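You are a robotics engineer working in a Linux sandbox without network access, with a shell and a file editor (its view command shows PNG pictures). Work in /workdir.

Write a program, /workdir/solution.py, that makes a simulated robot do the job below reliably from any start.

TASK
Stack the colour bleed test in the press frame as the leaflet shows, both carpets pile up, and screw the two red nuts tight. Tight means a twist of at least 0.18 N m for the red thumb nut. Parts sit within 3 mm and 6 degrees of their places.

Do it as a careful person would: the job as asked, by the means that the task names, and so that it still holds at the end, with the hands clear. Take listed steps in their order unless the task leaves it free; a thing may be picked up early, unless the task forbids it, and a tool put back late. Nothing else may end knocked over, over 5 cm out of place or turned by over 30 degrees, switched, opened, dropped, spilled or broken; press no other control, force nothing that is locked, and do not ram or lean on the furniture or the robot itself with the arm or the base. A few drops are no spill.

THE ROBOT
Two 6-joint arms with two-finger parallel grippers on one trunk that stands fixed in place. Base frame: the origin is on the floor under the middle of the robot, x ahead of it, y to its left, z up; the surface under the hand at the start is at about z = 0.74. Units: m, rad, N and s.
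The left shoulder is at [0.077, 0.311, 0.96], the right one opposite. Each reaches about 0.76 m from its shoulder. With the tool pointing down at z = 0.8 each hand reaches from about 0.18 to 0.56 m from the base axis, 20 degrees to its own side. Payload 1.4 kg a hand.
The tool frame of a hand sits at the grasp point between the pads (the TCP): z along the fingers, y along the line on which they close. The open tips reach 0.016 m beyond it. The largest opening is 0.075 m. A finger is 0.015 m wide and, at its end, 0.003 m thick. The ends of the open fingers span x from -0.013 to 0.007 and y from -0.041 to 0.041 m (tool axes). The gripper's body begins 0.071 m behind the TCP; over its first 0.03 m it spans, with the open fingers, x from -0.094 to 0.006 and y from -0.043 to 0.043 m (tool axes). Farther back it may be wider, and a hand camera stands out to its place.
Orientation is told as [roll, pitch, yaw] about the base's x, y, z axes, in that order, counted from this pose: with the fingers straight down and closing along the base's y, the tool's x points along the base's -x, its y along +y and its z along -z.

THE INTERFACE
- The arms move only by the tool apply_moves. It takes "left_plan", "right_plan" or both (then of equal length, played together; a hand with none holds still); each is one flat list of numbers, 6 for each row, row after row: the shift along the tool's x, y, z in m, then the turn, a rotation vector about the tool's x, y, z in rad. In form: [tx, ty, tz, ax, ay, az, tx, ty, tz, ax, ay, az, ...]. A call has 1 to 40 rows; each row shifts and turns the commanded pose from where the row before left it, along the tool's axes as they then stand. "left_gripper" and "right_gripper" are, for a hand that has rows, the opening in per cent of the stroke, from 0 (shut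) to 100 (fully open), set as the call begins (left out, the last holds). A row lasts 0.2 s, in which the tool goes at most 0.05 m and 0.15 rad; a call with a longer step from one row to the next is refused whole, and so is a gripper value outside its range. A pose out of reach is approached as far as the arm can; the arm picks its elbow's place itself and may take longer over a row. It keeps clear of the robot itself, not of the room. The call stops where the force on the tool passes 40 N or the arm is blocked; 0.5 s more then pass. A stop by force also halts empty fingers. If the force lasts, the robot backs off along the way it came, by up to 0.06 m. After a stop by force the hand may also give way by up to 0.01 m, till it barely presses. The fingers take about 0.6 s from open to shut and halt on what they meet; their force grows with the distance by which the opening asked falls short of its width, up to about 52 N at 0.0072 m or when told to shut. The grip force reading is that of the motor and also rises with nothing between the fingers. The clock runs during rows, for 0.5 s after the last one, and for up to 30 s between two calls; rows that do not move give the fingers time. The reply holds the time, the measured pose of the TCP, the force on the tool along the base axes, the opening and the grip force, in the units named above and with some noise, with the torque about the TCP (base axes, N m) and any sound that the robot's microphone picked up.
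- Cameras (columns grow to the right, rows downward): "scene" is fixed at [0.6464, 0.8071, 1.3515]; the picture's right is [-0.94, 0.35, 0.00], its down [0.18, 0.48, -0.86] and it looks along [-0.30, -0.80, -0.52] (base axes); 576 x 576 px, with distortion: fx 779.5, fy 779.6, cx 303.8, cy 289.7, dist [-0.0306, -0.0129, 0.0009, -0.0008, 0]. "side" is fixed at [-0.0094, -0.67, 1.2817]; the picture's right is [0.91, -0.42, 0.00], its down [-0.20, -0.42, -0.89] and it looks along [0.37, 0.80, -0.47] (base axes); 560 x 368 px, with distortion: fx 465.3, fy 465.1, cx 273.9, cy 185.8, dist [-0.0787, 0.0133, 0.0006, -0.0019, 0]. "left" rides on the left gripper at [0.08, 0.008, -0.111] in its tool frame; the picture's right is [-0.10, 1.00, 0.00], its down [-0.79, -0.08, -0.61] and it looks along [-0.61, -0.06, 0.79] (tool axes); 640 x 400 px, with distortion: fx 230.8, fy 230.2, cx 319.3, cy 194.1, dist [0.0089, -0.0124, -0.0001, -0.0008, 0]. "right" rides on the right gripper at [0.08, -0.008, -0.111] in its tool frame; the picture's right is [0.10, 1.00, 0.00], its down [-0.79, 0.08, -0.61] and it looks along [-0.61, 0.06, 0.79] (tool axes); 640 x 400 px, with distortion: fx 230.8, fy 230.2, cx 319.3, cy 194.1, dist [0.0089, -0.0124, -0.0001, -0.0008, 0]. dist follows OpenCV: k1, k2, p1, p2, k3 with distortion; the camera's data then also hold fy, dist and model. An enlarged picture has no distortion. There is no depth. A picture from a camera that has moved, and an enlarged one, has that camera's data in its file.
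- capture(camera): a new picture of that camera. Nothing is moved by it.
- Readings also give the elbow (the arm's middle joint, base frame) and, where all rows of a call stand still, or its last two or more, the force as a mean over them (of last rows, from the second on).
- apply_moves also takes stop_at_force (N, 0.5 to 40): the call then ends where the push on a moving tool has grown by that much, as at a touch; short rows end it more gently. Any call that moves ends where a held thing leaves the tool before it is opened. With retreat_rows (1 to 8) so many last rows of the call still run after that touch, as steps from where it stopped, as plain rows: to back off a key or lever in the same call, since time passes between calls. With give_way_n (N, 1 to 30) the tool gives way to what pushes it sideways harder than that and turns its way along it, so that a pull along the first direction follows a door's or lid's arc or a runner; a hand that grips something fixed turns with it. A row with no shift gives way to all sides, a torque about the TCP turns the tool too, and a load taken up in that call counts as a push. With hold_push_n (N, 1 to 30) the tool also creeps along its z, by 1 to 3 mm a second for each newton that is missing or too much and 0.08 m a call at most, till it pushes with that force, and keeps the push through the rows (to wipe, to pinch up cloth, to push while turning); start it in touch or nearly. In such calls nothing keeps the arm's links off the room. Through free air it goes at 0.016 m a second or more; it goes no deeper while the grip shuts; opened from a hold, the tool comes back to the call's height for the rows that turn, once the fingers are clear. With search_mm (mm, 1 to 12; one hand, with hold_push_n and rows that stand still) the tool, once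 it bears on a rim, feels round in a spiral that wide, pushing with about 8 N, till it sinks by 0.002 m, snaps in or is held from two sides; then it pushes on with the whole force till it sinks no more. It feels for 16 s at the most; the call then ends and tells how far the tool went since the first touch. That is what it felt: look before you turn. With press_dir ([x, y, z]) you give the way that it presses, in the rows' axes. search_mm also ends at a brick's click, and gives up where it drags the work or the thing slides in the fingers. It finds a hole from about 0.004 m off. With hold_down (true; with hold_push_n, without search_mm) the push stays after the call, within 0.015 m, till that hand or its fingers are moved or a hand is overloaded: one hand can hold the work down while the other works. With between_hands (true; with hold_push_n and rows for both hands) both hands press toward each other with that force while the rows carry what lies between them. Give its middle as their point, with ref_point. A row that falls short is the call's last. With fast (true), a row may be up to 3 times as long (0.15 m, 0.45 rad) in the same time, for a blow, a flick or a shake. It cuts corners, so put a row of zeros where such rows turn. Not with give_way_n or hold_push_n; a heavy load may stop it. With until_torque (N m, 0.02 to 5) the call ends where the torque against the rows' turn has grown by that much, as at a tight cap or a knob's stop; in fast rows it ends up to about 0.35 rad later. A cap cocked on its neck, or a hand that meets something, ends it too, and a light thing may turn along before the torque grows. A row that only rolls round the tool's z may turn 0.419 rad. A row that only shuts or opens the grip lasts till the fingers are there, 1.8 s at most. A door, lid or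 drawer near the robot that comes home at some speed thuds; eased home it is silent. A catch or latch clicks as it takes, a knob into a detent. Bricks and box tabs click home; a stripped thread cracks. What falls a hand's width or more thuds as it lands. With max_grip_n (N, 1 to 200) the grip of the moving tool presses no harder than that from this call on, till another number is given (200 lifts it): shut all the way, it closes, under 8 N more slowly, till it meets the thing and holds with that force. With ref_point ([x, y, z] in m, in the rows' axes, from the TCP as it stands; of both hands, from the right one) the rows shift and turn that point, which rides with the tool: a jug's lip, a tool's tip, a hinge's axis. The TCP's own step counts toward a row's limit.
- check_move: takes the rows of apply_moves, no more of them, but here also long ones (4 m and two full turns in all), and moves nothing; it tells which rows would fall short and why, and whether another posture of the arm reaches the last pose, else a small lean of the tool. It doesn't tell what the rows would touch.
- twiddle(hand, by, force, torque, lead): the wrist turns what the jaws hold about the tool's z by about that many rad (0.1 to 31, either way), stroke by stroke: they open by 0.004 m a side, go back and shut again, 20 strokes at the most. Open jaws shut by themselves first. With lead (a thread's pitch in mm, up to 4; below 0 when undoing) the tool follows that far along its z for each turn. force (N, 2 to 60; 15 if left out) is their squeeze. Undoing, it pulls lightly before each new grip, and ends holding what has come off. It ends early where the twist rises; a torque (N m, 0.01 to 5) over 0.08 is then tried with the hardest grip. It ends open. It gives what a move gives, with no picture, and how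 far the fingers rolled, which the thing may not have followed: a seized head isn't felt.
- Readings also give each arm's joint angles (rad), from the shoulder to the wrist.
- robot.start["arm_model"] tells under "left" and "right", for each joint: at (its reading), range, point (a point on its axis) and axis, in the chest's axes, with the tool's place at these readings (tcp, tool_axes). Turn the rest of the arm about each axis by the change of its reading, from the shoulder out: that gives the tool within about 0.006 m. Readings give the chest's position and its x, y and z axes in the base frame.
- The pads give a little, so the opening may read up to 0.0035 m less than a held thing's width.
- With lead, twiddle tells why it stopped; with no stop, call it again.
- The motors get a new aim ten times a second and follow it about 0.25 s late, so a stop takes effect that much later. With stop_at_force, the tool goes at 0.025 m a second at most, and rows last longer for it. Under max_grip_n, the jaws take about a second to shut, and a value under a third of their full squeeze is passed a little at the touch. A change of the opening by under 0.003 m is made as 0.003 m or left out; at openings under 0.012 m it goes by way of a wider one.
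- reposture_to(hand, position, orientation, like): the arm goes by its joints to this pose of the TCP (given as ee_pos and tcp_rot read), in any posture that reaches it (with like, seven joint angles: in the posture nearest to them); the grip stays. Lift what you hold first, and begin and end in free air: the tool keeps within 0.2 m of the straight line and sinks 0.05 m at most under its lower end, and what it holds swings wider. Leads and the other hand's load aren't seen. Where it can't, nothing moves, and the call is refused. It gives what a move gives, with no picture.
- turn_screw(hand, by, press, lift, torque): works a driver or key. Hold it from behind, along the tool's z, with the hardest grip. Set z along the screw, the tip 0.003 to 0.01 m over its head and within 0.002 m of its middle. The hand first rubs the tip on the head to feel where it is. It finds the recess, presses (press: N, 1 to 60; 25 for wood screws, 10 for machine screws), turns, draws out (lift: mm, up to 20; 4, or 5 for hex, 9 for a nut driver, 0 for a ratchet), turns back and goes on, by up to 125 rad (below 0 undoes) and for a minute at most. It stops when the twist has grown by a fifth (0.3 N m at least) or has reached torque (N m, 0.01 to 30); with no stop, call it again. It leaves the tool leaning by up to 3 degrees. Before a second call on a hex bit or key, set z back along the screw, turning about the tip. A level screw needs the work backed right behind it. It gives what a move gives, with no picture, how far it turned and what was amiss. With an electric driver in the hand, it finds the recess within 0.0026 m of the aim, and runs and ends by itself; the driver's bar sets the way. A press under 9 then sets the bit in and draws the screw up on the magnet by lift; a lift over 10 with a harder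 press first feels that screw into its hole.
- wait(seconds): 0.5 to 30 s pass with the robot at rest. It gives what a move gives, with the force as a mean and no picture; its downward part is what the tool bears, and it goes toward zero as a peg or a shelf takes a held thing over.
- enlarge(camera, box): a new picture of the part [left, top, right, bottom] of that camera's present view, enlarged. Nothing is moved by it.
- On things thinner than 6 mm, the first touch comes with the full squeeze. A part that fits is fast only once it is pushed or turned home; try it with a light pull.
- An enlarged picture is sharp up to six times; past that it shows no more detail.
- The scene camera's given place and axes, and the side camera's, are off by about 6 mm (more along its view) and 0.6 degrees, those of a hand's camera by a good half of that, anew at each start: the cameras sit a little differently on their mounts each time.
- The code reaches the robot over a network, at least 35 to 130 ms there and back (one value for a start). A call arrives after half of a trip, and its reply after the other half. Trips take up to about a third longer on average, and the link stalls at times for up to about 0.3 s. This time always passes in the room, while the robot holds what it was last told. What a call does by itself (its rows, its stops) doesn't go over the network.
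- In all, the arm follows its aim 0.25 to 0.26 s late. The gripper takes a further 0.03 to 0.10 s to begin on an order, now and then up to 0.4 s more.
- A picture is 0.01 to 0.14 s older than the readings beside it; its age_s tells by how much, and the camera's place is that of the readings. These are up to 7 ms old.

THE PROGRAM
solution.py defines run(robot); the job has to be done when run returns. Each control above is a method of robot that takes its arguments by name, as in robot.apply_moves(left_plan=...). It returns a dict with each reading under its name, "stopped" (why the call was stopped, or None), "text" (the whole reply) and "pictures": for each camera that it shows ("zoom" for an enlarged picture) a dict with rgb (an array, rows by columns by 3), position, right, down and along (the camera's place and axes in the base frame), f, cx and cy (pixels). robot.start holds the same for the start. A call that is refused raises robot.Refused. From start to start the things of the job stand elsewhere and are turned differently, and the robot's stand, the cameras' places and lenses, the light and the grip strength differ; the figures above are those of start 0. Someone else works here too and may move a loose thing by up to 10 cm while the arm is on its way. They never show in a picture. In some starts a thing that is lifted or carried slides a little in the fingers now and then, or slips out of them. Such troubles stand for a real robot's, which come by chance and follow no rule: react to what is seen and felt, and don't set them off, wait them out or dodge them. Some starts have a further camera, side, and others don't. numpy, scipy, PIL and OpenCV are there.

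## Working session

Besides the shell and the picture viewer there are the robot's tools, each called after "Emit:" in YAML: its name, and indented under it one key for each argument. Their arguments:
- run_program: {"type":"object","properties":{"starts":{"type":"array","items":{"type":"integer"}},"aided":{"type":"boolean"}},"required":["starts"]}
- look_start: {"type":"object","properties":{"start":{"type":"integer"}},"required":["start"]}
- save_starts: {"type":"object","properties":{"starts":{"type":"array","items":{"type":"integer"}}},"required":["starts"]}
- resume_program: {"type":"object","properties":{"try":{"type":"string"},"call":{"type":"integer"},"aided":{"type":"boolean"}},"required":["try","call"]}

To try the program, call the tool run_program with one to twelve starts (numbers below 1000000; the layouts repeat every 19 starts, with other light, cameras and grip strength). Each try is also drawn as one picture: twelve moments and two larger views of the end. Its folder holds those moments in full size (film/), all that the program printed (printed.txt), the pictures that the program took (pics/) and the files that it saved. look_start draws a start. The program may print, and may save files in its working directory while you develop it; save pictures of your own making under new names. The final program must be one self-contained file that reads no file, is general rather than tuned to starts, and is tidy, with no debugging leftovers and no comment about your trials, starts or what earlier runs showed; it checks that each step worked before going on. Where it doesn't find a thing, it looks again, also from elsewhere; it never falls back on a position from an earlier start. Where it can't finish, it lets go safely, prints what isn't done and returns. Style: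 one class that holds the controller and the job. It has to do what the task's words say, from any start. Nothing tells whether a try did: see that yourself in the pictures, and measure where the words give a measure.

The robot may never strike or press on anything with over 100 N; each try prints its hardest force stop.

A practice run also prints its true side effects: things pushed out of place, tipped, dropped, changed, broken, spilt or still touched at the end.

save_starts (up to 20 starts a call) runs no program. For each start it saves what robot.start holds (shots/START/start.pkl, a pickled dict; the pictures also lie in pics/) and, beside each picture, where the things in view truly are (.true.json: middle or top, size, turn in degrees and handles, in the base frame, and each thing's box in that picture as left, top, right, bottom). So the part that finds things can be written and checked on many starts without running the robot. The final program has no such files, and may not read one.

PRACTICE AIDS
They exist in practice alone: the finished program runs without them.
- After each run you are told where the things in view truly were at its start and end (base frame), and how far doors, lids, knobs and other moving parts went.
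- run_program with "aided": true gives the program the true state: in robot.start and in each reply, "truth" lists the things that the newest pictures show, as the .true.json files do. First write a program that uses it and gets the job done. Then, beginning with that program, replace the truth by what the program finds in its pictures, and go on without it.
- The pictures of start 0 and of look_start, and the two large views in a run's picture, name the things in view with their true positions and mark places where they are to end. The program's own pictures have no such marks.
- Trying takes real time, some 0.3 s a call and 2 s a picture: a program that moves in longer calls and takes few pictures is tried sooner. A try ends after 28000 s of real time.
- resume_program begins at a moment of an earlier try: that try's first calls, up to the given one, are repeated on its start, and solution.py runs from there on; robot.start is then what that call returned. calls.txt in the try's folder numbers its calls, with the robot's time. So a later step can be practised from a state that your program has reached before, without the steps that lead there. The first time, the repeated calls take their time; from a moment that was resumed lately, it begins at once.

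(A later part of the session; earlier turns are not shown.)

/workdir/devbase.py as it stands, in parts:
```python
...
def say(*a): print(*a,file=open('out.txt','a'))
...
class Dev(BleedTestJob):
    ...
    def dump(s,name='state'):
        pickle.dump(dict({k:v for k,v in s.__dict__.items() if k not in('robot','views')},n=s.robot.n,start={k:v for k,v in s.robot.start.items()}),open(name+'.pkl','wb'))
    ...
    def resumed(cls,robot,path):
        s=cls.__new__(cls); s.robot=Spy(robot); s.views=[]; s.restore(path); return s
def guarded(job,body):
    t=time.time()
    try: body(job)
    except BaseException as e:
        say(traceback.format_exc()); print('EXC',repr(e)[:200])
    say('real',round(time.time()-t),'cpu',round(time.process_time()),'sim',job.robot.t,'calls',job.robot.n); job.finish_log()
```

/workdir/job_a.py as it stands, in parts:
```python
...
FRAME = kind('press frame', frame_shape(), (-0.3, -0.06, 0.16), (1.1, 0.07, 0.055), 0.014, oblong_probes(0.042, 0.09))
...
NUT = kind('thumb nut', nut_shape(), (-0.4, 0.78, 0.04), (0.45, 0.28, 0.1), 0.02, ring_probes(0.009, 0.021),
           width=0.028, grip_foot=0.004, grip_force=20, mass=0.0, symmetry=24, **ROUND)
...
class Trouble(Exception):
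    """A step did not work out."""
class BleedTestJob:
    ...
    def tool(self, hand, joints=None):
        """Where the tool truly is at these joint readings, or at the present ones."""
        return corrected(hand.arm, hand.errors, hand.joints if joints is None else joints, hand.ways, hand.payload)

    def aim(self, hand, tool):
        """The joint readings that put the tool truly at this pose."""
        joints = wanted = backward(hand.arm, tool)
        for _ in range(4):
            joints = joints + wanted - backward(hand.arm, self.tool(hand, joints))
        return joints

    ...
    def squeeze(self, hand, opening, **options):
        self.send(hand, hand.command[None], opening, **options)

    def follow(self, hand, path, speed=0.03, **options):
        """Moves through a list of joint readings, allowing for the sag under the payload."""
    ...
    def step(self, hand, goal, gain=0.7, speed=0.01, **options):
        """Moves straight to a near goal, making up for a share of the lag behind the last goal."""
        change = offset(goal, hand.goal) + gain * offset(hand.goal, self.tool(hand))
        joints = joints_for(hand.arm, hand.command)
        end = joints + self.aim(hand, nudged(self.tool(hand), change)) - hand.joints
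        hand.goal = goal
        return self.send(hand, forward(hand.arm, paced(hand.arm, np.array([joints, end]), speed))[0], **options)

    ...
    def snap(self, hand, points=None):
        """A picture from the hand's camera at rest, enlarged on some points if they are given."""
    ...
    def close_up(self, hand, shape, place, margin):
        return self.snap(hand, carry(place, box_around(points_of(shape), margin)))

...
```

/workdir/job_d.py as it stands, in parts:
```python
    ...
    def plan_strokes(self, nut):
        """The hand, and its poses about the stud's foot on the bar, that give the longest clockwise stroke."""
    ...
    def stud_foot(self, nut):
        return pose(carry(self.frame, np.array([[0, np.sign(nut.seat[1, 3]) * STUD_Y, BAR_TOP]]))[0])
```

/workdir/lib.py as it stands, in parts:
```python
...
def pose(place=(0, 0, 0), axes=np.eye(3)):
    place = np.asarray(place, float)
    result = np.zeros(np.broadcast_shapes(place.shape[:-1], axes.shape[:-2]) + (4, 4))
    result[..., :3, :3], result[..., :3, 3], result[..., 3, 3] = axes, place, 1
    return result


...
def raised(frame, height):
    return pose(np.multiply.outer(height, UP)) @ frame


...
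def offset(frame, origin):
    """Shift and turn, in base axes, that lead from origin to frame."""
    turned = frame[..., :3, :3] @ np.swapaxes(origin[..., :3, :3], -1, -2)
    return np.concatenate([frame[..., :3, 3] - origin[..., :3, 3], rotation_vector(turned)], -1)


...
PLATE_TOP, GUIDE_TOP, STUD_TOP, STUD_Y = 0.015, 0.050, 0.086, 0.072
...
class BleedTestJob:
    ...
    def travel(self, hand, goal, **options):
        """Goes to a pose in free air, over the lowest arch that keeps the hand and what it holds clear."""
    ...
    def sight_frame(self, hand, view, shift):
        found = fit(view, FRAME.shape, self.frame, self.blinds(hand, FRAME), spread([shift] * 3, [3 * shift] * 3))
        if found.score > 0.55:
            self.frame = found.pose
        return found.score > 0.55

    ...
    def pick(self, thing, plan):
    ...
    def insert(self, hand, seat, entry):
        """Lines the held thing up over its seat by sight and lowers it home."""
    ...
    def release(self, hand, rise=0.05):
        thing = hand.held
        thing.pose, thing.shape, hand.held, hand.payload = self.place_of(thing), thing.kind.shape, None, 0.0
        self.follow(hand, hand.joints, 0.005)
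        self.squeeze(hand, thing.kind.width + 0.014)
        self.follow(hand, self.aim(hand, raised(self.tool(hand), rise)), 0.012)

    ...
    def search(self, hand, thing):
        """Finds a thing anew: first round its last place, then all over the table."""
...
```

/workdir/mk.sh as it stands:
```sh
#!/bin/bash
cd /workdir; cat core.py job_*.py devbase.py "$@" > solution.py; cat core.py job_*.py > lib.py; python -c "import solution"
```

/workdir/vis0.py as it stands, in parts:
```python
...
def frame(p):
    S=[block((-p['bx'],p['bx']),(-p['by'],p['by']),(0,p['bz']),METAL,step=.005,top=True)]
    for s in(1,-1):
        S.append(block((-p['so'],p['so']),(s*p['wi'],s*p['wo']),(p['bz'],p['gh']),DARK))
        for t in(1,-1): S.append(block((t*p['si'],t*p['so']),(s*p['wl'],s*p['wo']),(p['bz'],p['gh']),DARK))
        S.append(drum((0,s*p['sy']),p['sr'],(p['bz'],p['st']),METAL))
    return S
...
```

Emit:
resume_program:
  try: "012_start0"
  call: 381
  aided: true

```text
start 0: the program ran to its end; ended at 1138 s after 282 calls; force stops 0; side effects: none; picture: runs/020_start0/film.png
truly, at the start (base frame, m): red carpet specimen middle [0.31, 0.208, 0.757], turned -81.0 degrees; white felt pad middle [0.385, 0.217, 0.755], turned -80.0 degrees; amber divider plate middle [0.418, -0.179, 0.755], turned -95.0 degrees; blue carpet specimen middle [0.343, -0.175, 0.757], turned -91.0 degrees; white felt pad middle [0.459, 0.227, 0.755], turned -85.0 degrees; pressure bar middle [0.217, 0.152, 0.754], turned -86.0 degrees; press load middle [0.219, -0.186, 0.771], turned -147.0 degrees; red thumb nut middle [0.473, 0.011, 0.75], turned 32.0 degrees; red thumb nut middle [0.258, -0.101, 0.75], turned 90.0 degrees; specimen rest middle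 [0.38, -0.177, 0.746], turned -93.0 degrees; blue tube plug middle [0.226, 0.453, 0.747], turned 1.0 degrees; blue tube plug middle [0.306, 0.453, 0.747], turned 1.0 degrees; press frame middle [0.385, 0.025, 0.783], turned -90.0 degrees; green tube plug middle [0.266, 0.633, 0.747], turned 1.0 degrees; green tube plug middle [0.186, 0.633, 0.747], turned 1.0 degrees; yellow tube plug middle [0.346, 0.633, 0.747], turned 1.0 degrees
truly, at the end (base frame, m): red carpet specimen middle [0.386, 0.025, 0.76], turned -90.0 degrees; white felt pad middle [0.384, 0.025, 0.768], turned -90.0 degrees; amber divider plate middle [0.384, 0.024, 0.774], turned -90.0 degrees; blue carpet specimen middle [0.385, 0.024, 0.782], turned -90.0 degrees; white felt pad middle [0.385, 0.024, 0.789], turned -90.0 degrees; pressure bar middle [0.385, 0.025, 0.807], turned 90.0 degrees; press load middle [0.385, 0.027, 0.834], turned 29.0 degrees; red thumb nut middle [0.385, 0.097, 0.811], turned -69.0 degrees; red thumb nut middle [0.385, -0.047, 0.816], turned 92.0 degrees; press frame middle [0.385, 0.025, 0.783], turned -90.0 degrees; specimen rest middle [0.38, -0.177, 0.746], turned -93.0 degrees; leaflet middle [0.649, -0.053, 0.873], turned -87.0 degrees; specimen rest middle [0.385, 0.217, 0.746], turned -83.0 degrees; red carpet strip middle [0.075, -0.712, 0.788], turned -180.0 degrees; orange seal ring middle [0.22, -0.765, 0.748], turned -180.0 degrees; red carpet strip middle [0.075, -0.758, 0.788], turned -180.0 degrees
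```

```bash
cd /workdir && grep -vE "^    (fit|step|squeeze)|!!" runs/020_start0/out.txt | sed -e 's/\[0.385, 0.025, 0.783\], -90.0, 0/F/' | cut -c1-200
```

```text
    TRUTH  thumb nut true [  1.  68. 128.] 34.0 1 mine-true [ 0.5  1.4 -1.1] yaw -90.0 tilt 0.6
    TRUTH  thumb nut true [  0.  71. 106.] 34.0 2 mine-true [ 0.2  1.7 -1.3] yaw -90.0 tilt 0.1
    TRUTH end thumb nut true [ 0. 72. 80.] 34.0 0 mine-true [-0.   0.6 -0.6] yaw -90.0 tilt 0.1
  SEAT 0.85 [-0.   0.6 -0.6  0.7 -1.3  0.1] call 420
    TRUTH  thumb nut true [ -2. -70. 126.] 95.0 1 mine-true [-1.  -1.8 -0.7] yaw -90.3 tilt 0.6
    TRUTH  thumb nut true [ -1. -68. 102.] 96.0 2 mine-true [-0.8 -2.  -1.5] yaw -89.9 tilt 0.3
    WIGGLE 448 0.003 [ 0.8 -2.  -0.3 -8.1 -2.4 -5.1]
    WIGGLE 449 0.005 [-0.5 -0.6 -1.8  2.  -1.6 -0.8]
    WIGGLE 451 0.003 [-0.5 -0.5 -0.6 -1.8  1.3 -1.6]
    TRUTH end thumb nut true [  0. -72.  80.] 95.0 0 mine-true [ 0.2 -0.9 -1. ] yaw -90.0 tilt 0.1
  SEAT 0.8 [ 0.2 -0.9 -1.   0.8  0.2  0. ] call 457
   turned 466 694.0  F [-0.2, 0.3, -1.1] M [-0.11, -0.01, 0.01] 0.0272 err [-0.9 -0.3 -1.4 -8.1  7.7  3.7]
   T [([0.385, 0.024, 0.806], 90.0, 0), ([0.385, 0.097, 0.82], -138.0, 0), ([0.385, -0.047, 0.82], 95.0, 0), (F)]
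   back 470 702.4  F [-1.9, 1.1, 0.6] M [0.01, -0.01, -0.02] 0.044 err [  2.5   2.9   2.8 -12.   -0.4   4. ]
   turned 472 712.0  F [-0.9, 0.6, 0.8] M [-0.04, 0.01, 0.07] 0.0256 err [-1.2 -0.6  1.5 -9.2  9.   7.8]
   T [([0.385, 0.024, 0.806], 90.0, 0), ([0.385, 0.097, 0.819], 55.0, 0), ([0.385, -0.047, 0.82], 95.0, 0), (F)]
   back 476 720.4  F [-0.7, 0.4, 0.3] M [-0.03, 0.02, -0.03] 0.0444 err [  3.4   2.    3.7 -11.4  -7.3   0.7]
   turned 478 729.4  F [0.9, -0.7, 1.3] M [-0.13, 0.02, 0.04] 0.0256 err [ -1.8  -1.5   1.9 -12.3  12.6  10.1]
   T [([0.385, 0.024, 0.806], 90.0, 0), ([0.385, 0.097, 0.818], -122.0, 0), ([0.385, -0.047, 0.82], 95.0, 0), (F)]
   back 482 737.8  F [-1.9, 1.1, -0.5] M [0.0, 0.02, -0.01] 0.0436 err [ 2.8  1.6  2.5 -9.1  0.5  1.7]
   turned 484 746.6  F [-2.7, -0.2, 0.0] M [0.01, -0.07, 0.07] 0.0256 err [ -2.1  -1.    1.8 -15.3  13.3   3.7]
   T [([0.385, 0.024, 0.806], 90.0, 0), ([0.385, 0.097, 0.818], 59.0, 0), ([0.385, -0.047, 0.82], 95.0, 0), (F)]
   back 488 755.0  F [-4.5, 3.3, -0.2] M [0.08, -0.04, -0.04] 0.0436 err [  3.6   3.    2.4 -11.1   1.6   3.5]
   turned 490 765.0  F [-1.5, -0.8, -0.3] M [0.11, 0.04, 0.06] 0.026 err [ -2.4  -1.3   1.3 -14.4  15.1   5.2]
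   T [([0.385, 0.024, 0.806], 90.0, 0), ([0.385, 0.097, 0.817], -119.0, 0), ([0.385, -0.047, 0.82], 95.0, 0), (F)]
   back 494 773.3  F [3.5, -1.6, -1.0] M [0.0, 0.02, -0.06] 0.044 err [  4.    2.2   3.  -11.4  -1.1   2.9]
   turned 496 782.2  F [-1.8, 0.2, 0.0] M [-0.11, -0.06, 0.04] 0.0264 err [ -2.9  -1.8   2.4 -13.7  14.3   5.1]
   T [([0.385, 0.024, 0.806], 90.0, 0), ([0.385, 0.097, 0.817], 63.0, 0), ([0.385, -0.047, 0.82], 95.0, 0), (F)]
   back 500 790.5  F [-2.1, 1.0, 0.4] M [-0.01, -0.03, -0.03] 0.0444 err [  3.7   1.8   2.5 -12.8  -2.4   4.4]
   turned 502 800.8  F [-6.3, 1.8, 1.1] M [-0.16, -0.06, 0.07] 0.0264 err [ -3.2  -1.1   1.2 -14.8  23.   -0.1]
   T [([0.385, 0.024, 0.806], 90.0, 0), ([0.385, 0.097, 0.816], -113.0, 0), ([0.385, -0.047, 0.82], 95.0, 0), (F)]
   back 506 809.2  F [-3.0, 2.0, 0.4] M [-0.03, 0.03, 0.0] 0.0436 err [  3.9   2.    2.3 -10.2  -2.7   1.8]
   turned 508 819.5  F [-0.9, -1.2, 1.1] M [0.11, 0.1, 0.03] 0.0268 err [ -2.4  -1.9   1.5 -19.6  18.2  10.1]
   T [([0.385, 0.024, 0.806], 90.0, 0), ([0.385, 0.097, 0.815], 72.0, 0), ([0.385, -0.047, 0.82], 95.0, 0), (F)]
   back 512 827.8  F [-0.1, 0.4, -0.9] M [-0.02, 0.0, -0.03] 0.044 err [  4.5   2.    2.6 -14.7  -4.5  -0.3]
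   turned 514 837.1  F [-1.4, -0.5, -0.5] M [0.12, 0.13, 0.01] 0.0272 err [ -3.3  -1.9   1.8 -20.9  16.9  11.7]
   T [([0.385, 0.024, 0.806], 90.0, 0), ([0.385, 0.097, 0.815], -104.0, 0), ([0.385, -0.047, 0.82], 95.0, 0), (F)]
   back 518 845.4  F [-2.0, 0.6, 0.3] M [-0.01, -0.04, -0.02] 0.044 err [  4.6   2.4   2.5 -10.3  -2.6   1.8]
   turned 520 855.9  F [-1.4, -1.6, -0.3] M [0.16, 0.16, 0.02] 0.0272 err [ -3.   -1.6   1.1 -19.6  19.8   5.8]
   T [([0.385, 0.024, 0.806], 90.0, 0), ([0.385, 0.097, 0.814], 82.0, 0), ([0.385, -0.047, 0.82], 95.0, 0), (F)]
   back 524 864.2  F [-2.8, 3.3, 0.4] M [0.03, 0.01, -0.05] 0.044 err [ 4.7  3.2  2.8 -9.7 -3.4  2.8]
   turned 526 874.9  F [-1.2, -0.2, -0.5] M [0.05, 0.12, -0.01] 0.0264 err [ -3.1  -1.9   1.9 -18.7  23.    8. ]
   T [([0.385, 0.024, 0.806], 90.0, 0), ([0.385, 0.097, 0.813], -91.0, 0), ([0.385, -0.047, 0.82], 95.0, 0), (F)]
   back 530 883.2  F [-1.9, 1.3, 0.8] M [0.02, 0.06, 0.05] 0.0444 err [  5.3   3.7   3.2 -10.4  -2.5   2.8]
   turned 532 894.3  F [-1.3, -0.5, 0.0] M [0.12, 0.17, 0.06] 0.0256 err [ -3.2  -1.8   2.  -17.9  22.   12. ]
   T [([0.385, 0.024, 0.806], 90.0, 0), ([0.385, 0.097, 0.813], 101.0, 0), ([0.385, -0.047, 0.82], 95.0, 0), (F)]
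   back 536 902.6  F [1.0, -0.2, 0.3] M [0.01, 0.03, -0.03] 0.0444 err [  5.4   3.1   2.8 -11.5  -0.9   2.9]
   turned 538 911.2  F [-1.6, -1.0, -0.9] M [0.17, 0.07, 0.07] 0.0256 err [ -3.3  -1.5   2.1 -17.2  27.1   5.9]
   T [([0.385, 0.024, 0.806], 90.0, 0), ([0.385, 0.097, 0.812], -78.0, 0), ([0.385, -0.047, 0.82], 95.0, 0), (F)]
   back 542 919.6  F [1.6, -1.6, -0.3] M [0.03, 0.0, -0.03] 0.0436 err [  5.6   2.7   3.4 -11.8  -3.7   2.3]
   turned 544 931.5  F [-1.6, -1.6, 0.9] M [0.15, 0.04, 0.03] 0.0256 err [ -3.1  -1.8   2.5 -17.7  26.   13.2]
   T [([0.385, 0.024, 0.806], 91.0, 0), ([0.385, 0.097, 0.812], 103.0, 0), ([0.385, -0.047, 0.82], 95.0, 0), (F)]
   back 548 939.8  F [-1.5, 1.7, 1.3] M [-0.03, 0.06, -0.03] 0.0444 err [ 5.6  3.6  3.3 -6.  -0.4  1. ]
   turned 550 950.4  F [-0.8, -1.4, 0.8] M [0.08, 0.06, 0.11] 0.0256 err [ -3.6  -2.1   2.6 -25.9  28.5  11. ]
   T [([0.384, 0.025, 0.807], 90.0, 2), ([0.385, 0.097, 0.811], -73.0, 0), ([0.385, -0.047, 0.82], 95.0, 0), (F)]
   back 554 958.7  F [0.0, 0.8, 0.8] M [0.04, 0.02, -0.03] 0.0436 err [  6.2   3.7   2.7 -10.3  -2.5   4.8]
   turned 556 962.1 stopped in row 3 ( F [-1.0, -0.1, -1.0] M [0.1, -0.02, -0.04] 0.0268 err [  -2.7   -2.4    3.   -13.8    6.7 2917. ]
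   T [([0.384, 0.025, 0.807], 90.0, 2), ([0.385, 0.097, 0.811], -80.0, 0), ([0.385, -0.047, 0.82], 95.0, 0), (F)]
   back 560 965.4  F [-4.2, 3.0, 0.7] M [0.01, -0.07, 0.0] 0.0436 err [1.1 3.1 1.5 0.2 4.5 5.5]
   slow 562 968.1  F [0.9, -1.6, 1.2] M [0.11, 0.05, 0.33] 0.026 err [ 2.6  0.4  1.5 -5.  -2.2 33.3]
   T [([0.384, 0.025, 0.808], 90.0, 3), ([0.385, 0.097, 0.811], -81.0, 0), ([0.385, -0.047, 0.82], 95.0, 0), (F)]
   slow 565 970.1  F [-1.7, 0.0, 0.4] M [0.05, 0.05, 0.39] 0.0264 err [ 2.9 -0.2  1.2 -5.  -6.  38.8]
   T [([0.384, 0.025, 0.808], 90.0, 3), ([0.385, 0.097, 0.811], -81.0, 0), ([0.385, -0.047, 0.82], 95.0, 0), (F)]
   slow 568 972.8  F [1.0, -0.8, 1.4] M [0.12, 0.08, 0.26] 0.0268 err [ 3.8 -0.9  1.5 -1.6 -4.1 33.1]
   T [([0.384, 0.025, 0.808], 90.0, 3), ([0.385, 0.097, 0.811], -81.0, 0), ([0.385, -0.047, 0.82], 95.0, 0), (F)]
   slow 571 974.9  F [1.0, -1.6, -0.4] M [0.15, 0.08, 0.23] 0.0272 err [  4.6  -0.8   1.5  -1.7 -13.9  36.5]
   T [([0.384, 0.025, 0.808], 90.0, 3), ([0.385, 0.097, 0.811], -81.0, 0), ([0.385, -0.047, 0.82], 95.0, 0), (F)]
   slow 574 977.0  F [3.2, -1.1, 0.0] M [0.02, 0.05, 0.18] 0.0272 err [  3.8  -1.8   1.4  -3.3 -11.   28.9]
   T [([0.384, 0.025, 0.808], 90.0, 3), ([0.385, 0.097, 0.811], -81.0, 0), ([0.385, -0.047, 0.82], 95.0, 0), (F)]
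   slow 577 979.1  F [4.1, -4.0, -0.4] M [0.05, 0.04, 0.19] 0.0268 err [  5.4  -0.9   1.6  -2.5 -13.4  19.4]
   T [([0.384, 0.025, 0.808], 90.0, 3), ([0.385, 0.097, 0.811], -81.0, 0), ([0.385, -0.047, 0.82], 95.0, 0), (F)]
   slow 580 981.3  F [2.8, -1.9, 0.9] M [0.09, 0.03, 0.1] 0.0264 err [  6.2  -1.4   1.8  -3.4 -17.9  15.6]
   T [([0.384, 0.026, 0.808], 90.0, 3), ([0.385, 0.097, 0.811], -81.0, 0), ([0.385, -0.047, 0.82], 95.0, 0), (F)]
   slow 583 983.9  F [2.2, -1.5, 1.6] M [0.16, 0.07, 0.0] 0.0252 err [  6.8  -2.7   1.5  -3.7 -21.6   8.4]
   T [([0.384, 0.026, 0.808], 90.0, 3), ([0.385, 0.097, 0.811], -81.0, 0), ([0.385, -0.047, 0.82], 95.0, 0), (F)]
   T [([0.384, 0.025, 0.807], 90.0, 2), ([0.385, 0.097, 0.811], -81.0, 0), ([0.385, -0.047, 0.82], 95.0, 0), (F)]
   turned 598 1011.9  F [1.9, -2.2, 0.0] M [0.02, 0.0, 0.03] 0.026 err [ 1.  -1.2  1.6 -3.  -4.3  2.7]
   T [([0.384, 0.026, 0.807], 90.0, 2), ([0.385, 0.097, 0.811], -81.0, 0), ([0.385, -0.047, 0.82], -89.0, 0), (F)]
   back 602 1020.4  F [0.9, -0.5, -0.6] M [-0.01, -0.01, -0.05] 0.044 err [ -3.7  -1.2  -3.    5.8  13.2 -15.5]
   turned 604 1030.5  F [3.4, -3.1, -0.1] M [0.02, 0.1, 0.04] 0.0256 err [ 2.3 -1.3 -2.7  0.5 -2.6  4.6]
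   T [([0.384, 0.026, 0.807], 90.0, 2), ([0.385, 0.097, 0.811], -78.0, 0), ([0.385, -0.047, 0.819], 88.0, 0), (F)]
   back 608 1039.0  F [2.1, -2.0, -0.2] M [0.03, 0.04, -0.03] 0.0436 err [-2.8 -1.5 -2.7  7.7  9.3 -8.7]
   turned 610 1047.9  F [1.7, -1.8, 1.1] M [-0.05, 0.02, 0.05] 0.0256 err [ 3.1 -0.1 -3.1  1.  -1.3  7.6]
   T [([0.384, 0.026, 0.807], 90.0, 2), ([0.385, 0.097, 0.811], -80.0, 0), ([0.385, -0.047, 0.818], -93.0, 0), (F)]
   back 614 1056.5  F [4.3, -3.1, -1.8] M [-0.06, -0.02, -0.07] 0.0444 err [ -3.5  -2.7  -2.4   4.6  11.3 -13.5]
   turned 616 1067.0  F [-1.3, 1.7, 0.1] M [-0.07, -0.03, 0.04] 0.0256 err [ 1.9 -0.6 -3.   2.3  0.4  6.6]
   T [([0.384, 0.026, 0.807], 90.0, 2), ([0.385, 0.097, 0.811], -80.0, 0), ([0.385, -0.047, 0.818], 87.0, 0), (F)]
   back 620 1075.3  F [0.9, -0.1, 0.7] M [-0.01, 0.01, -0.01] 0.0444 err [-3.3 -1.8 -3.1  5.1 10.2 -8.6]
   turned 622 1087.2  F [2.6, -2.8, 0.2] M [-0.03, 0.06, 0.07] 0.0256 err [ 2.  -1.  -2.8  1.1  0.7  9.7]
   T [([0.385, 0.026, 0.807], 90.0, 1), ([0.385, 0.097, 0.811], -73.0, 0), ([0.385, -0.047, 0.817], -93.0, 0), (F)]
   back 626 1095.7  F [-4.8, 3.7, -0.7] M [-0.03, -0.01, 0.05] 0.0444 err [-3.3 -0.8 -3.6  8.2 12.9 -8.6]
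   turned 628 1105.7 stopped in row 21  F [-1.2, 2.1, -0.6] M [0.02, 0.07, 0.02] 0.0256 err [ -2.1   3.8  -3.7   5.5   3.8 857.4]
   T [([0.385, 0.025, 0.807], 90.0, 2), ([0.385, 0.097, 0.811], -69.0, 0), ([0.385, -0.047, 0.817], 135.0, 0), (F)]
   back 632 1112.8  F [1.9, -1.7, -0.2] M [0.02, 0.02, -0.01] 0.0444 err [-2.5 -2.  -1.5  0.3  3.3 -6.7]
   slow 634 1115.5  F [-2.2, 0.7, -0.5] M [0.07, 0.01, 0.04] 0.026 err [-1.4  0.  -1.6  6.9  7.1 17.8]
   T [([0.385, 0.025, 0.807], 90.0, 2), ([0.385, 0.097, 0.811], -69.0, 0), ([0.385, -0.047, 0.817], 130.0, 0), (F)]
   slow 637 1117.6  F [-4.8, 3.7, -0.1] M [0.06, 0.02, 0.05] 0.0256 err [-1.8 -0.  -1.4  3.8  3.3 18. ]
   T [([0.385, 0.025, 0.807], 90.0, 2), ([0.385, 0.097, 0.811], -69.0, 0), ([0.385, -0.047, 0.817], 124.0, 0), (F)]
   slow 640 1119.8  F [-4.2, 4.4, -0.5] M [0.08, -0.07, 0.12] 0.0256 err [-1.8  0.1 -1.3  5.5  2.9 11.1]
   T [([0.385, 0.025, 0.807], 90.0, 2), ([0.385, 0.097, 0.811], -69.0, 0), ([0.385, -0.047, 0.817], 119.0, 0), (F)]
   slow 643 1121.8  F [-0.8, -0.1, 0.6] M [-0.03, 0.0, 0.05] 0.0256 err [-1.4  0.3 -1.3  9.9  6.7 16.4]
   T [([0.385, 0.025, 0.807], 90.0, 2), ([0.385, 0.097, 0.811], -69.0, 0), ([0.385, -0.047, 0.816], 114.0, 0), (F)]
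   slow 646 1124.0  F [1.6, -1.8, -1.2] M [0.14, -0.03, 0.07] 0.0256 err [-1.1  0.2 -1.1  5.5  3.2 17.7]
   T [([0.385, 0.025, 0.807], 90.0, 2), ([0.385, 0.097, 0.811], -69.0, 0), ([0.385, -0.047, 0.816], 109.0, 0), (F)]
   slow 649 1126.1  F [6.7, -6.6, 0.4] M [0.24, 0.02, 0.07] 0.0256 err [-0.2  1.1 -0.6  5.8  3.7 16.9]
   T [([0.385, 0.025, 0.807], 90.0, 2), ([0.385, 0.097, 0.811], -69.0, 0), ([0.385, -0.047, 0.816], 103.0, 0), (F)]
   slow 653 1129.5  F [-7.1, 6.1, 0.4] M [0.05, -0.12, 0.08] 0.0256 err [-0.7  1.6 -1.5  7.3  5.3 21.3]
   T [([0.385, 0.025, 0.807], 90.0, 2), ([0.385, 0.097, 0.811], -69.0, 0), ([0.385, -0.047, 0.816], 98.0, 0), (F)]
   slow 657 1132.8  F [-6.5, 5.1, -0.2] M [-0.01, -0.14, 0.09] 0.0256 err [-1.5  1.2 -1.5  6.7  4.7 12.6]
   T [([0.385, 0.025, 0.807], 90.0, 2), ([0.385, 0.097, 0.811], -69.0, 0), ([0.385, -0.047, 0.816], 92.0, 0), (F)]
   T [([0.385, 0.025, 0.807], 90.0, 2), ([0.385, 0.097, 0.811], -69.0, 0), ([0.385, -0.047, 0.816], 92.0, 0), (F)]
real 766 cpu 28 sim 1138.4 calls 663
```

```bash
cd /workdir
cat >> job_d.py <<'E'

    def straddle(self, nut):
        """Sets the open fingers round a nut on its stud. Returns the hand and the poses of a stroke."""
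        plan = self.plan_strokes(nut)
        if plan is None:
            raise Trouble('no hand can turn the thumb nut')
        hand = plan.hand
        self.travel(hand, raised(self.stud_foot(nut) @ plan.grasps[0], 0.04), opening=NUT.width + 0.016)
        if not self.sight_frame(hand, self.close_up(hand, FRAME.shape, self.frame, 0.004), 0.004):
            raise Trouble('the press frame is not seen in its place')
        tools = self.stud_foot(nut) @ plan.grasps
        for height in (0.025, 0.012, 0.004, 0):
            self.step(hand, raised(tools[0], height))
        return hand, tools

    def screw(self, nut, turns):
        """Turns a nut, stroke by stroke, till it has made so many turns or resists."""
        hand, tools = self.straddle(nut)
        bias, pace = np.zeros(3), -offset(tools[1], tools[0])[5] / (2 * np.pi)
        while True:
            self.squeeze(hand, 0, max_grip_n=NUT.grip_force)
            if abs(hand.opening - NUT.width) > 0.005:
                raise Trouble('the fingers did not close on the thumb nut')
            path = self.aim(hand, pose(bias) @ tools)[:2 + int((turns - nut.turned) / pace)]
            free = self.follow(hand, path[1:], until_torque=0.12)
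            reached = abs(path[:, 5] - hand.joints[5]).argmin()
            nut.turned += reached * pace
            self.squeeze(hand, NUT.width + 0.016)
            if not free or nut.turned >= turns:
                return hand, tools
            self.follow(hand, path[reached::-1])
            bias += 0.6 * offset(tools[0], self.tool(hand))[:3]
            self.log_stroke(hand, tools)
E
cat > e11.py <<'E'
def nut_truth(s,h):
    s.snap(h); T=s.robot.truth; say('   T',[(t['centre'],t['yaw'],t['tilt']) for t in T if ('nut' in t['name'] and t['centre'][2]>.78) or t['name'] in('press frame','pressure bar')])
def text(s,h,w,goal): say('  ',w,s.robot.n,s.robot.t,(s.reading['stopped'] or '')[:18],'F',s.reading[h.name+'_force'],'M',s.reading[h.name+'_moment'],h.opening,'err',(offset(s.tool(h),goal)*1e3).round(1))
Dev.log_stroke=lambda s,h,tools: text(s,h,'back',tools[0])
def up(s,h): s.squeeze(h,.044); nut_truth(s,h); s.follow(h,s.aim(h,raised(s.tool(h),.05)),.012)
def slow(s,t,idx,grip,limit):
    h,tools=s.straddle(t); path=s.aim(h,tools)
    s.follow(h,path[1:idx[0]+1]); s.step(h,tools[idx[0]]); s.squeeze(h,0,max_grip_n=grip); text(s,h,'gripped',tools[idx[0]])
    for i in idx[1:]:
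        s.follow(h,path[i]); text(s,h,'slow',tools[i]); m=s.reading[h.name+'_moment'][2]; nut_truth(s,h)
        if abs(m)>limit: break
    up(s,h)
def body(s):
    np.set_printoptions(precision=1)
    for t,side in zip(s.things[7:],(1,-1)):
        t.turned=0; seat=pose((0,side*STUD_Y,.070))
        p=s.plan(t,s.frame@seat,.016); h=p.hand
        try: s.pick(t,p)
        except Trouble: s.search(h,t); p=s.plan(t,s.frame@seat,.016); h=p.hand; s.pick(t,p)
        seat=seat@p.spin
        for k in range(3):
            try: s.insert(h,seat,.016); break
            except Trouble as e: say(e)
        s.release(h); t.seat=seat
    A,B=s.things[7:]
    for t in (A,B): h,tools=s.screw(t,6.5); say('turned',t.turned); up(s,h)
    s.dump('even'); say('CALL',s.robot.n)
    for k in range(3):
        for t in (A,B): say('NUT',t is A); slow(s,t,list(range(0,19,2)),40,.5)
    s.robot.wait(seconds=30); say('UNDO')
    slow(s,B,[12,11,10,9,8,7],40,.9)
def run(robot): guarded(Dev.resumed(robot,'/workdir/runs/012_start0/p6.pkl'),body)
E
./mk.sh e11.py
```

```text
(no output)
```

Emit:
resume_program:
  try: "012_start0"
  call: 381
  aided: true

```text
start 0: the program ran to its end; ended at 1187 s after 212 calls; force stops 0; side effects: none; picture: runs/021_start0/film.png
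truly, at the start (base frame, m): red carpet specimen middle [0.31, 0.208, 0.757], turned -81.0 degrees; white felt pad middle [0.385, 0.217, 0.755], turned -80.0 degrees; amber divider plate middle [0.418, -0.179, 0.755], turned -95.0 degrees; blue carpet specimen middle [0.343, -0.175, 0.757], turned -91.0 degrees; white felt pad middle [0.459, 0.227, 0.755], turned -85.0 degrees; pressure bar middle [0.217, 0.152, 0.754], turned -86.0 degrees; press load middle [0.219, -0.186, 0.771], turned -147.0 degrees; red thumb nut middle [0.473, 0.011, 0.75], turned 32.0 degrees; red thumb nut middle [0.258, -0.101, 0.75], turned 90.0 degrees; specimen rest middle [0.38, -0.177, 0.746], turned -93.0 degrees; blue tube plug middle [0.226, 0.453, 0.747], turned 1.0 degrees; blue tube plug middle [0.306, 0.453, 0.747], turned 1.0 degrees; press frame middle [0.385, 0.025, 0.783], turned -90.0 degrees; green tube plug middle [0.266, 0.633, 0.747], turned 1.0 degrees; green tube plug middle [0.186, 0.633, 0.747], turned 1.0 degrees; yellow tube plug middle [0.346, 0.633, 0.747], turned 1.0 degrees
truly, at the end (base frame, m): red carpet specimen middle [0.386, 0.025, 0.76], turned -90.0 degrees; white felt pad middle [0.384, 0.026, 0.768], turned -90.0 degrees; amber divider plate middle [0.384, 0.026, 0.774], turned -90.0 degrees; blue carpet specimen middle [0.385, 0.026, 0.781], turned -90.0 degrees; white felt pad middle [0.384, 0.026, 0.789], turned -90.0 degrees; pressure bar middle [0.385, 0.026, 0.806], turned 90.0 degrees; press load middle [0.385, 0.026, 0.833], turned 35.0 degrees; red thumb nut middle [0.385, 0.097, 0.812], turned -149.0 degrees; red thumb nut middle [0.385, -0.047, 0.812], turned -98.0 degrees; press frame middle [0.385, 0.025, 0.783], turned -90.0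 degrees; specimen rest middle [0.385, 0.217, 0.746], turned -83.0 degrees; specimen rest middle [0.38, -0.177, 0.746], turned -93.0 degrees; leaflet middle [0.649, -0.053, 0.873], turned -87.0 degrees; blue tube plug middle [0.306, 0.453, 0.747], turned 1.0 degrees; red carpet strip middle [0.075, -0.712, 0.788], turned -180.0 degrees; blue tube plug middle [0.226, 0.453, 0.747], turned 1.0 degrees
EXC IndexError('index -1 is out of bounds for axis 0 with size 0')
```

```bash
cd /workdir && grep -vE "^    (fit|step|squeeze)|!!" runs/021_start0/out.txt | sed -e 's/\[0.385, 0.025, 0.783\], -90.0, 0/F/' | cut -c1-200
```

```text
    TRUTH  thumb nut true [  0.  68. 119.] 32.0 2 mine-true [-0.1  1.2 -0.5] yaw -90.2 tilt 0.5
    TRUTH  thumb nut true [  0.  71. 107.] 33.0 2 mine-true [-0.5  0.7 -0.8] yaw -89.9 tilt 0.3
    TRUTH  thumb nut true [  0. -67. 123.] 97.0 1 mine-true [-0.6 -2.9 -1.8] yaw -89.5 tilt 0.3
    TRUTH  thumb nut true [  1. -68. 108.] 96.0 0 mine-true [-0.7 -2.6 -1.2] yaw -90.0 tilt 0.3
    WIGGLE 449 0.003 [ 0.8 -1.9 -4.3 -8.2 -2.2 -1. ]
   back 465 689.9  F [0.1, 1.7, -0.5] M [0.0, -0.05, -0.04] 0.044 err [ 0.4  0.5  1.8 -9.9  0.1 -6.5]
   back 469 707.4  F [1.1, -1.1, -0.4] M [0.04, -0.02, -0.04] 0.0444 err [ 0.9  0.2  0.7 -6.9  0.8 -3.8]
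   back 473 725.2  F [-4.2, 3.8, 0.4] M [-0.06, 0.01, -0.06] 0.0444 err [-0.5  0.1 -0.1 -8.5 -1.7 -4.6]
   back 477 742.9  F [0.3, 0.4, -0.4] M [0.0, -0.01, -0.03] 0.0436 err [  0.8  -0.4  -0.3 -12.9  -2.3  -5.5]
   back 481 759.9  F [-0.3, 0.4, -0.3] M [-0.03, 0.02, -0.04] 0.044 err [  0.7  -0.    1.1 -12.2  -3.1  -4.5]
   back 485 776.0  F [-0.7, 0.2, -0.1] M [-0.01, 0.04, 0.01] 0.0444 err [  0.6  -0.1   0.8 -11.2  -6.1  -5. ]
   back 489 795.0  F [1.0, 0.6, -0.4] M [0.04, 0.01, 0.01] 0.0436 err [  0.5   0.5   0.5 -10.3  -4.1  -5.4]
   back 493 810.5  F [2.6, -1.6, -1.1] M [0.01, 0.06, -0.08] 0.044 err [-0.1  0.2 -0.3 -9.5 -3.6 -5.2]
   back 497 828.7  F [-1.9, 1.0, 0.2] M [-0.03, -0.04, -0.04] 0.0444 err [ -0.1   0.3  -0.3 -10.8   4.4  -5.8]
   back 501 847.3  F [1.4, -0.4, 0.2] M [0.0, -0.02, -0.06] 0.044 err [ 0.1  0.7 -0.4 -5.4  2.  -5.3]
   back 505 865.2  F [1.7, -0.3, -0.2] M [-0.05, 0.0, -0.05] 0.0444 err [-0.1  0.2 -0.4 -7.9 -2.6 -3.7]
   back 509 883.3  F [-3.5, 2.4, 0.1] M [-0.05, -0.08, -0.05] 0.0444 err [ 0.9  0.1 -0.4 -9.   0.5 -4.3]
   back 513 900.3  F [-1.2, 1.7, -0.3] M [-0.05, 0.0, 0.0] 0.0444 err [-0.5  0.1  0.2 -9.3 -0.7 -8.5]
turned 6.513888888888883
   T [([0.385, 0.024, 0.806], 90.0, 0), ([0.385, 0.097, 0.812], -149.0, 0), ([0.385, -0.047, 0.82], 96.0, 0), (F)]
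   back 531 945.4  F [-5.8, 5.2, -0.9] M [-0.02, -0.04, -0.04] 0.044 err [ -2.9   0.4  -0.5   4.1  12.3 -10.5]
   back 535 962.8  F [-4.5, 3.7, -1.0] M [-0.04, -0.02, -0.1] 0.0436 err [ 0.8  2.  -1.9  4.8 10.8 -8.6]
   back 539 980.8  F [0.2, 0.2, -1.5] M [-0.03, -0.01, -0.05] 0.0444 err [ 2.6 -0.1 -0.1  1.3  6.9 -8.6]
   back 543 997.4  F [-0.7, 1.7, -0.1] M [-0.02, 0.04, -0.06] 0.0444 err [  0.5  -1.   -0.2   3.1   7.6 -10.6]
   back 547 1015.9  F [3.3, -3.5, -0.4] M [0.0, 0.01, -0.01] 0.0444 err [ 1.3  1.1  1.1 -0.5  3.8 -7.7]
   back 551 1032.5  F [5.6, -5.9, -0.8] M [-0.01, 0.07, -0.02] 0.0444 err [ -0.2  -1.1   0.5  -0.4   5.8 -10.6]
   back 555 1051.5  F [1.6, -1.2, -0.3] M [-0.02, 0.01, -0.04] 0.0444 err [ 1.2  0.1 -0.9  3.1  7.6 -8.7]
   back 559 1070.1  F [-5.1, 3.7, -0.5] M [-0.08, 0.03, -0.01] 0.0444 err [-1.4  0.3 -0.6  4.1 10.  -8.6]
   back 563 1089.3  F [6.7, -7.2, -0.7] M [0.05, 0.0, 0.03] 0.0444 err [ 1.5  0.6  1.   1.4  6.6 -3.6]
   back 567 1109.0  F [-3.0, 2.8, -1.2] M [-0.02, -0.01, 0.01] 0.0444 err [-0.2  0.1 -0.8  4.1  7.8 -5.7]
   back 571 1127.0  F [-2.6, 3.3, 0.5] M [-0.05, 0.01, -0.01] 0.0444 err [-0.4  0.1  0.6  5.8  8.7 -8.7]
   back 575 1147.1  F [3.3, -2.0, -0.6] M [-0.01, 0.05, -0.07] 0.0444 err [ 1.2 -0.7 -0.1  3.2  7.3 -3.7]
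   back 579 1164.9  F [-0.2, -0.4, -0.4] M [-0.01, 0.02, -0.05] 0.0444 err [ 0.4  0.  -0.8  5.  10.4 -5.6]
turned 6.513888888888886
   T [([0.385, 0.026, 0.806], 90.0, 0), ([0.385, 0.097, 0.812], -149.0, 0), ([0.385, -0.047, 0.812], -98.0, 0), (F)]
CALL 586
NUT True
Traceback (most recent call last):
  File "solution.py", line 1110, in guarded
    try: body(job)
         ~~~~^^^^^
  File "solution.py", line 1142, in body
    for t in (A,B): say('NUT',t is A); slow(s,t,list(range(0,19,2)),40,.5)
                                       ~~~~^^^^^^^^^^^^^^^^^^^^^^^^^^^^^^^
  File "solution.py", line 1121, in slow
    s.follow(h,path[1:idx[0]+1]); s.step(h,tools[idx[0]]); s.squeeze(h,0,max_grip_n=grip); text(s,h,'gripped',tools[idx[0]])
    ~~~~~~~~^^^^^^^^^^^^^^^^^^^^
  File "solution.py", line 658, in follow
    hand.goal = self.tool(hand, path[-1])
                                ~~~~^^^^
IndexError: index -1 is out of bounds for axis 0 with size 0

real 839 cpu 33 sim 1186.8 calls 593
```

```bash
cd /workdir && python - <<'E'
s=open('e11.py').read()
s=s.replace("s.follow(h,path[1:idx[0]+1]); s.step","s.follow(h,path[:idx[0]+1]); s.step")
i=s.index("    for t,side in zip"); j=s.index("    for k in range(3):\n        for t in (A,B)")
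s=s[:i]+"    A,B=s.things[7:]; nut_truth(s,s.hands[0])\n"+s[j:]
s=s.replace("012_start0/p6.pkl","021_start0/even.pkl")
open('e12.py','w').write(s)
E
./mk.sh e12.py; grep -n "thumb nut 0\.[0-5]" runs/021_start0/out.txt; sed -n '584,588p' runs/021_start0/calls.txt
```

```text
1:    fit 385 thumb nut 0.09 94 [-2.5  0.2 -0.2 -0.  -0.  -0.1]
584 1170.5 s wait
585 1170.6 s capture
586 1172.7 s apply_moves
587 1181.6 s apply_moves
588 1182.7 s wait
```

Emit:
resume_program:
  try: "021_start0"
  call: 586
  aided: true

```text
start 0: the program ran to its end; ended at 1487 s after 252 calls; force stops 0; side effects: none; picture: runs/022_start0/film.png
truly, at the start (base frame, m): red carpet specimen middle [0.31, 0.208, 0.757], turned -81.0 degrees; white felt pad middle [0.385, 0.217, 0.755], turned -80.0 degrees; amber divider plate middle [0.418, -0.179, 0.755], turned -95.0 degrees; blue carpet specimen middle [0.343, -0.175, 0.757], turned -91.0 degrees; white felt pad middle [0.459, 0.227, 0.755], turned -85.0 degrees; pressure bar middle [0.217, 0.152, 0.754], turned -86.0 degrees; press load middle [0.219, -0.186, 0.771], turned -147.0 degrees; red thumb nut middle [0.473, 0.011, 0.75], turned 32.0 degrees; red thumb nut middle [0.258, -0.101, 0.75], turned 90.0 degrees; specimen rest middle [0.38, -0.177, 0.746], turned -93.0 degrees; blue tube plug middle [0.226, 0.453, 0.747], turned 1.0 degrees; blue tube plug middle [0.306, 0.453, 0.747], turned 1.0 degrees; press frame middle [0.385, 0.025, 0.783], turned -90.0 degrees; green tube plug middle [0.266, 0.633, 0.747], turned 1.0 degrees; green tube plug middle [0.186, 0.633, 0.747], turned 1.0 degrees; yellow tube plug middle [0.346, 0.633, 0.747], turned 1.0 degrees
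truly, at the end (base frame, m): red carpet specimen middle [0.386, 0.025, 0.76], turned -90.0 degrees; white felt pad middle [0.384, 0.026, 0.768], turned -90.0 degrees; amber divider plate middle [0.384, 0.026, 0.773], turned -90.0 degrees; blue carpet specimen middle [0.385, 0.026, 0.781], turned -90.0 degrees; white felt pad middle [0.384, 0.026, 0.789], turned -90.0 degrees; pressure bar middle [0.385, 0.026, 0.805], turned 90.0 degrees; press load middle [0.385, 0.026, 0.832], turned 35.0 degrees; red thumb nut middle [0.385, 0.097, 0.811], turned 14.0 degrees; red thumb nut middle [0.385, -0.047, 0.811], turned 84.0 degrees; press frame middle [0.385, 0.025, 0.783], turned -90.0 degrees; specimen rest middle [0.38, -0.177, 0.746], turned -93.0 degrees; leaflet middle [0.649, -0.053, 0.873], turned -87.0 degrees; specimen rest middle [0.385, 0.217, 0.746], turned -83.0 degrees; red carpet strip middle [0.075, -0.712, 0.788], turned -180.0 degrees; orange seal ring middle [0.22, -0.765, 0.748], turned -180.0 degrees; red carpet strip middle [0.075, -0.758, 0.788], turned -180.0 degrees
```

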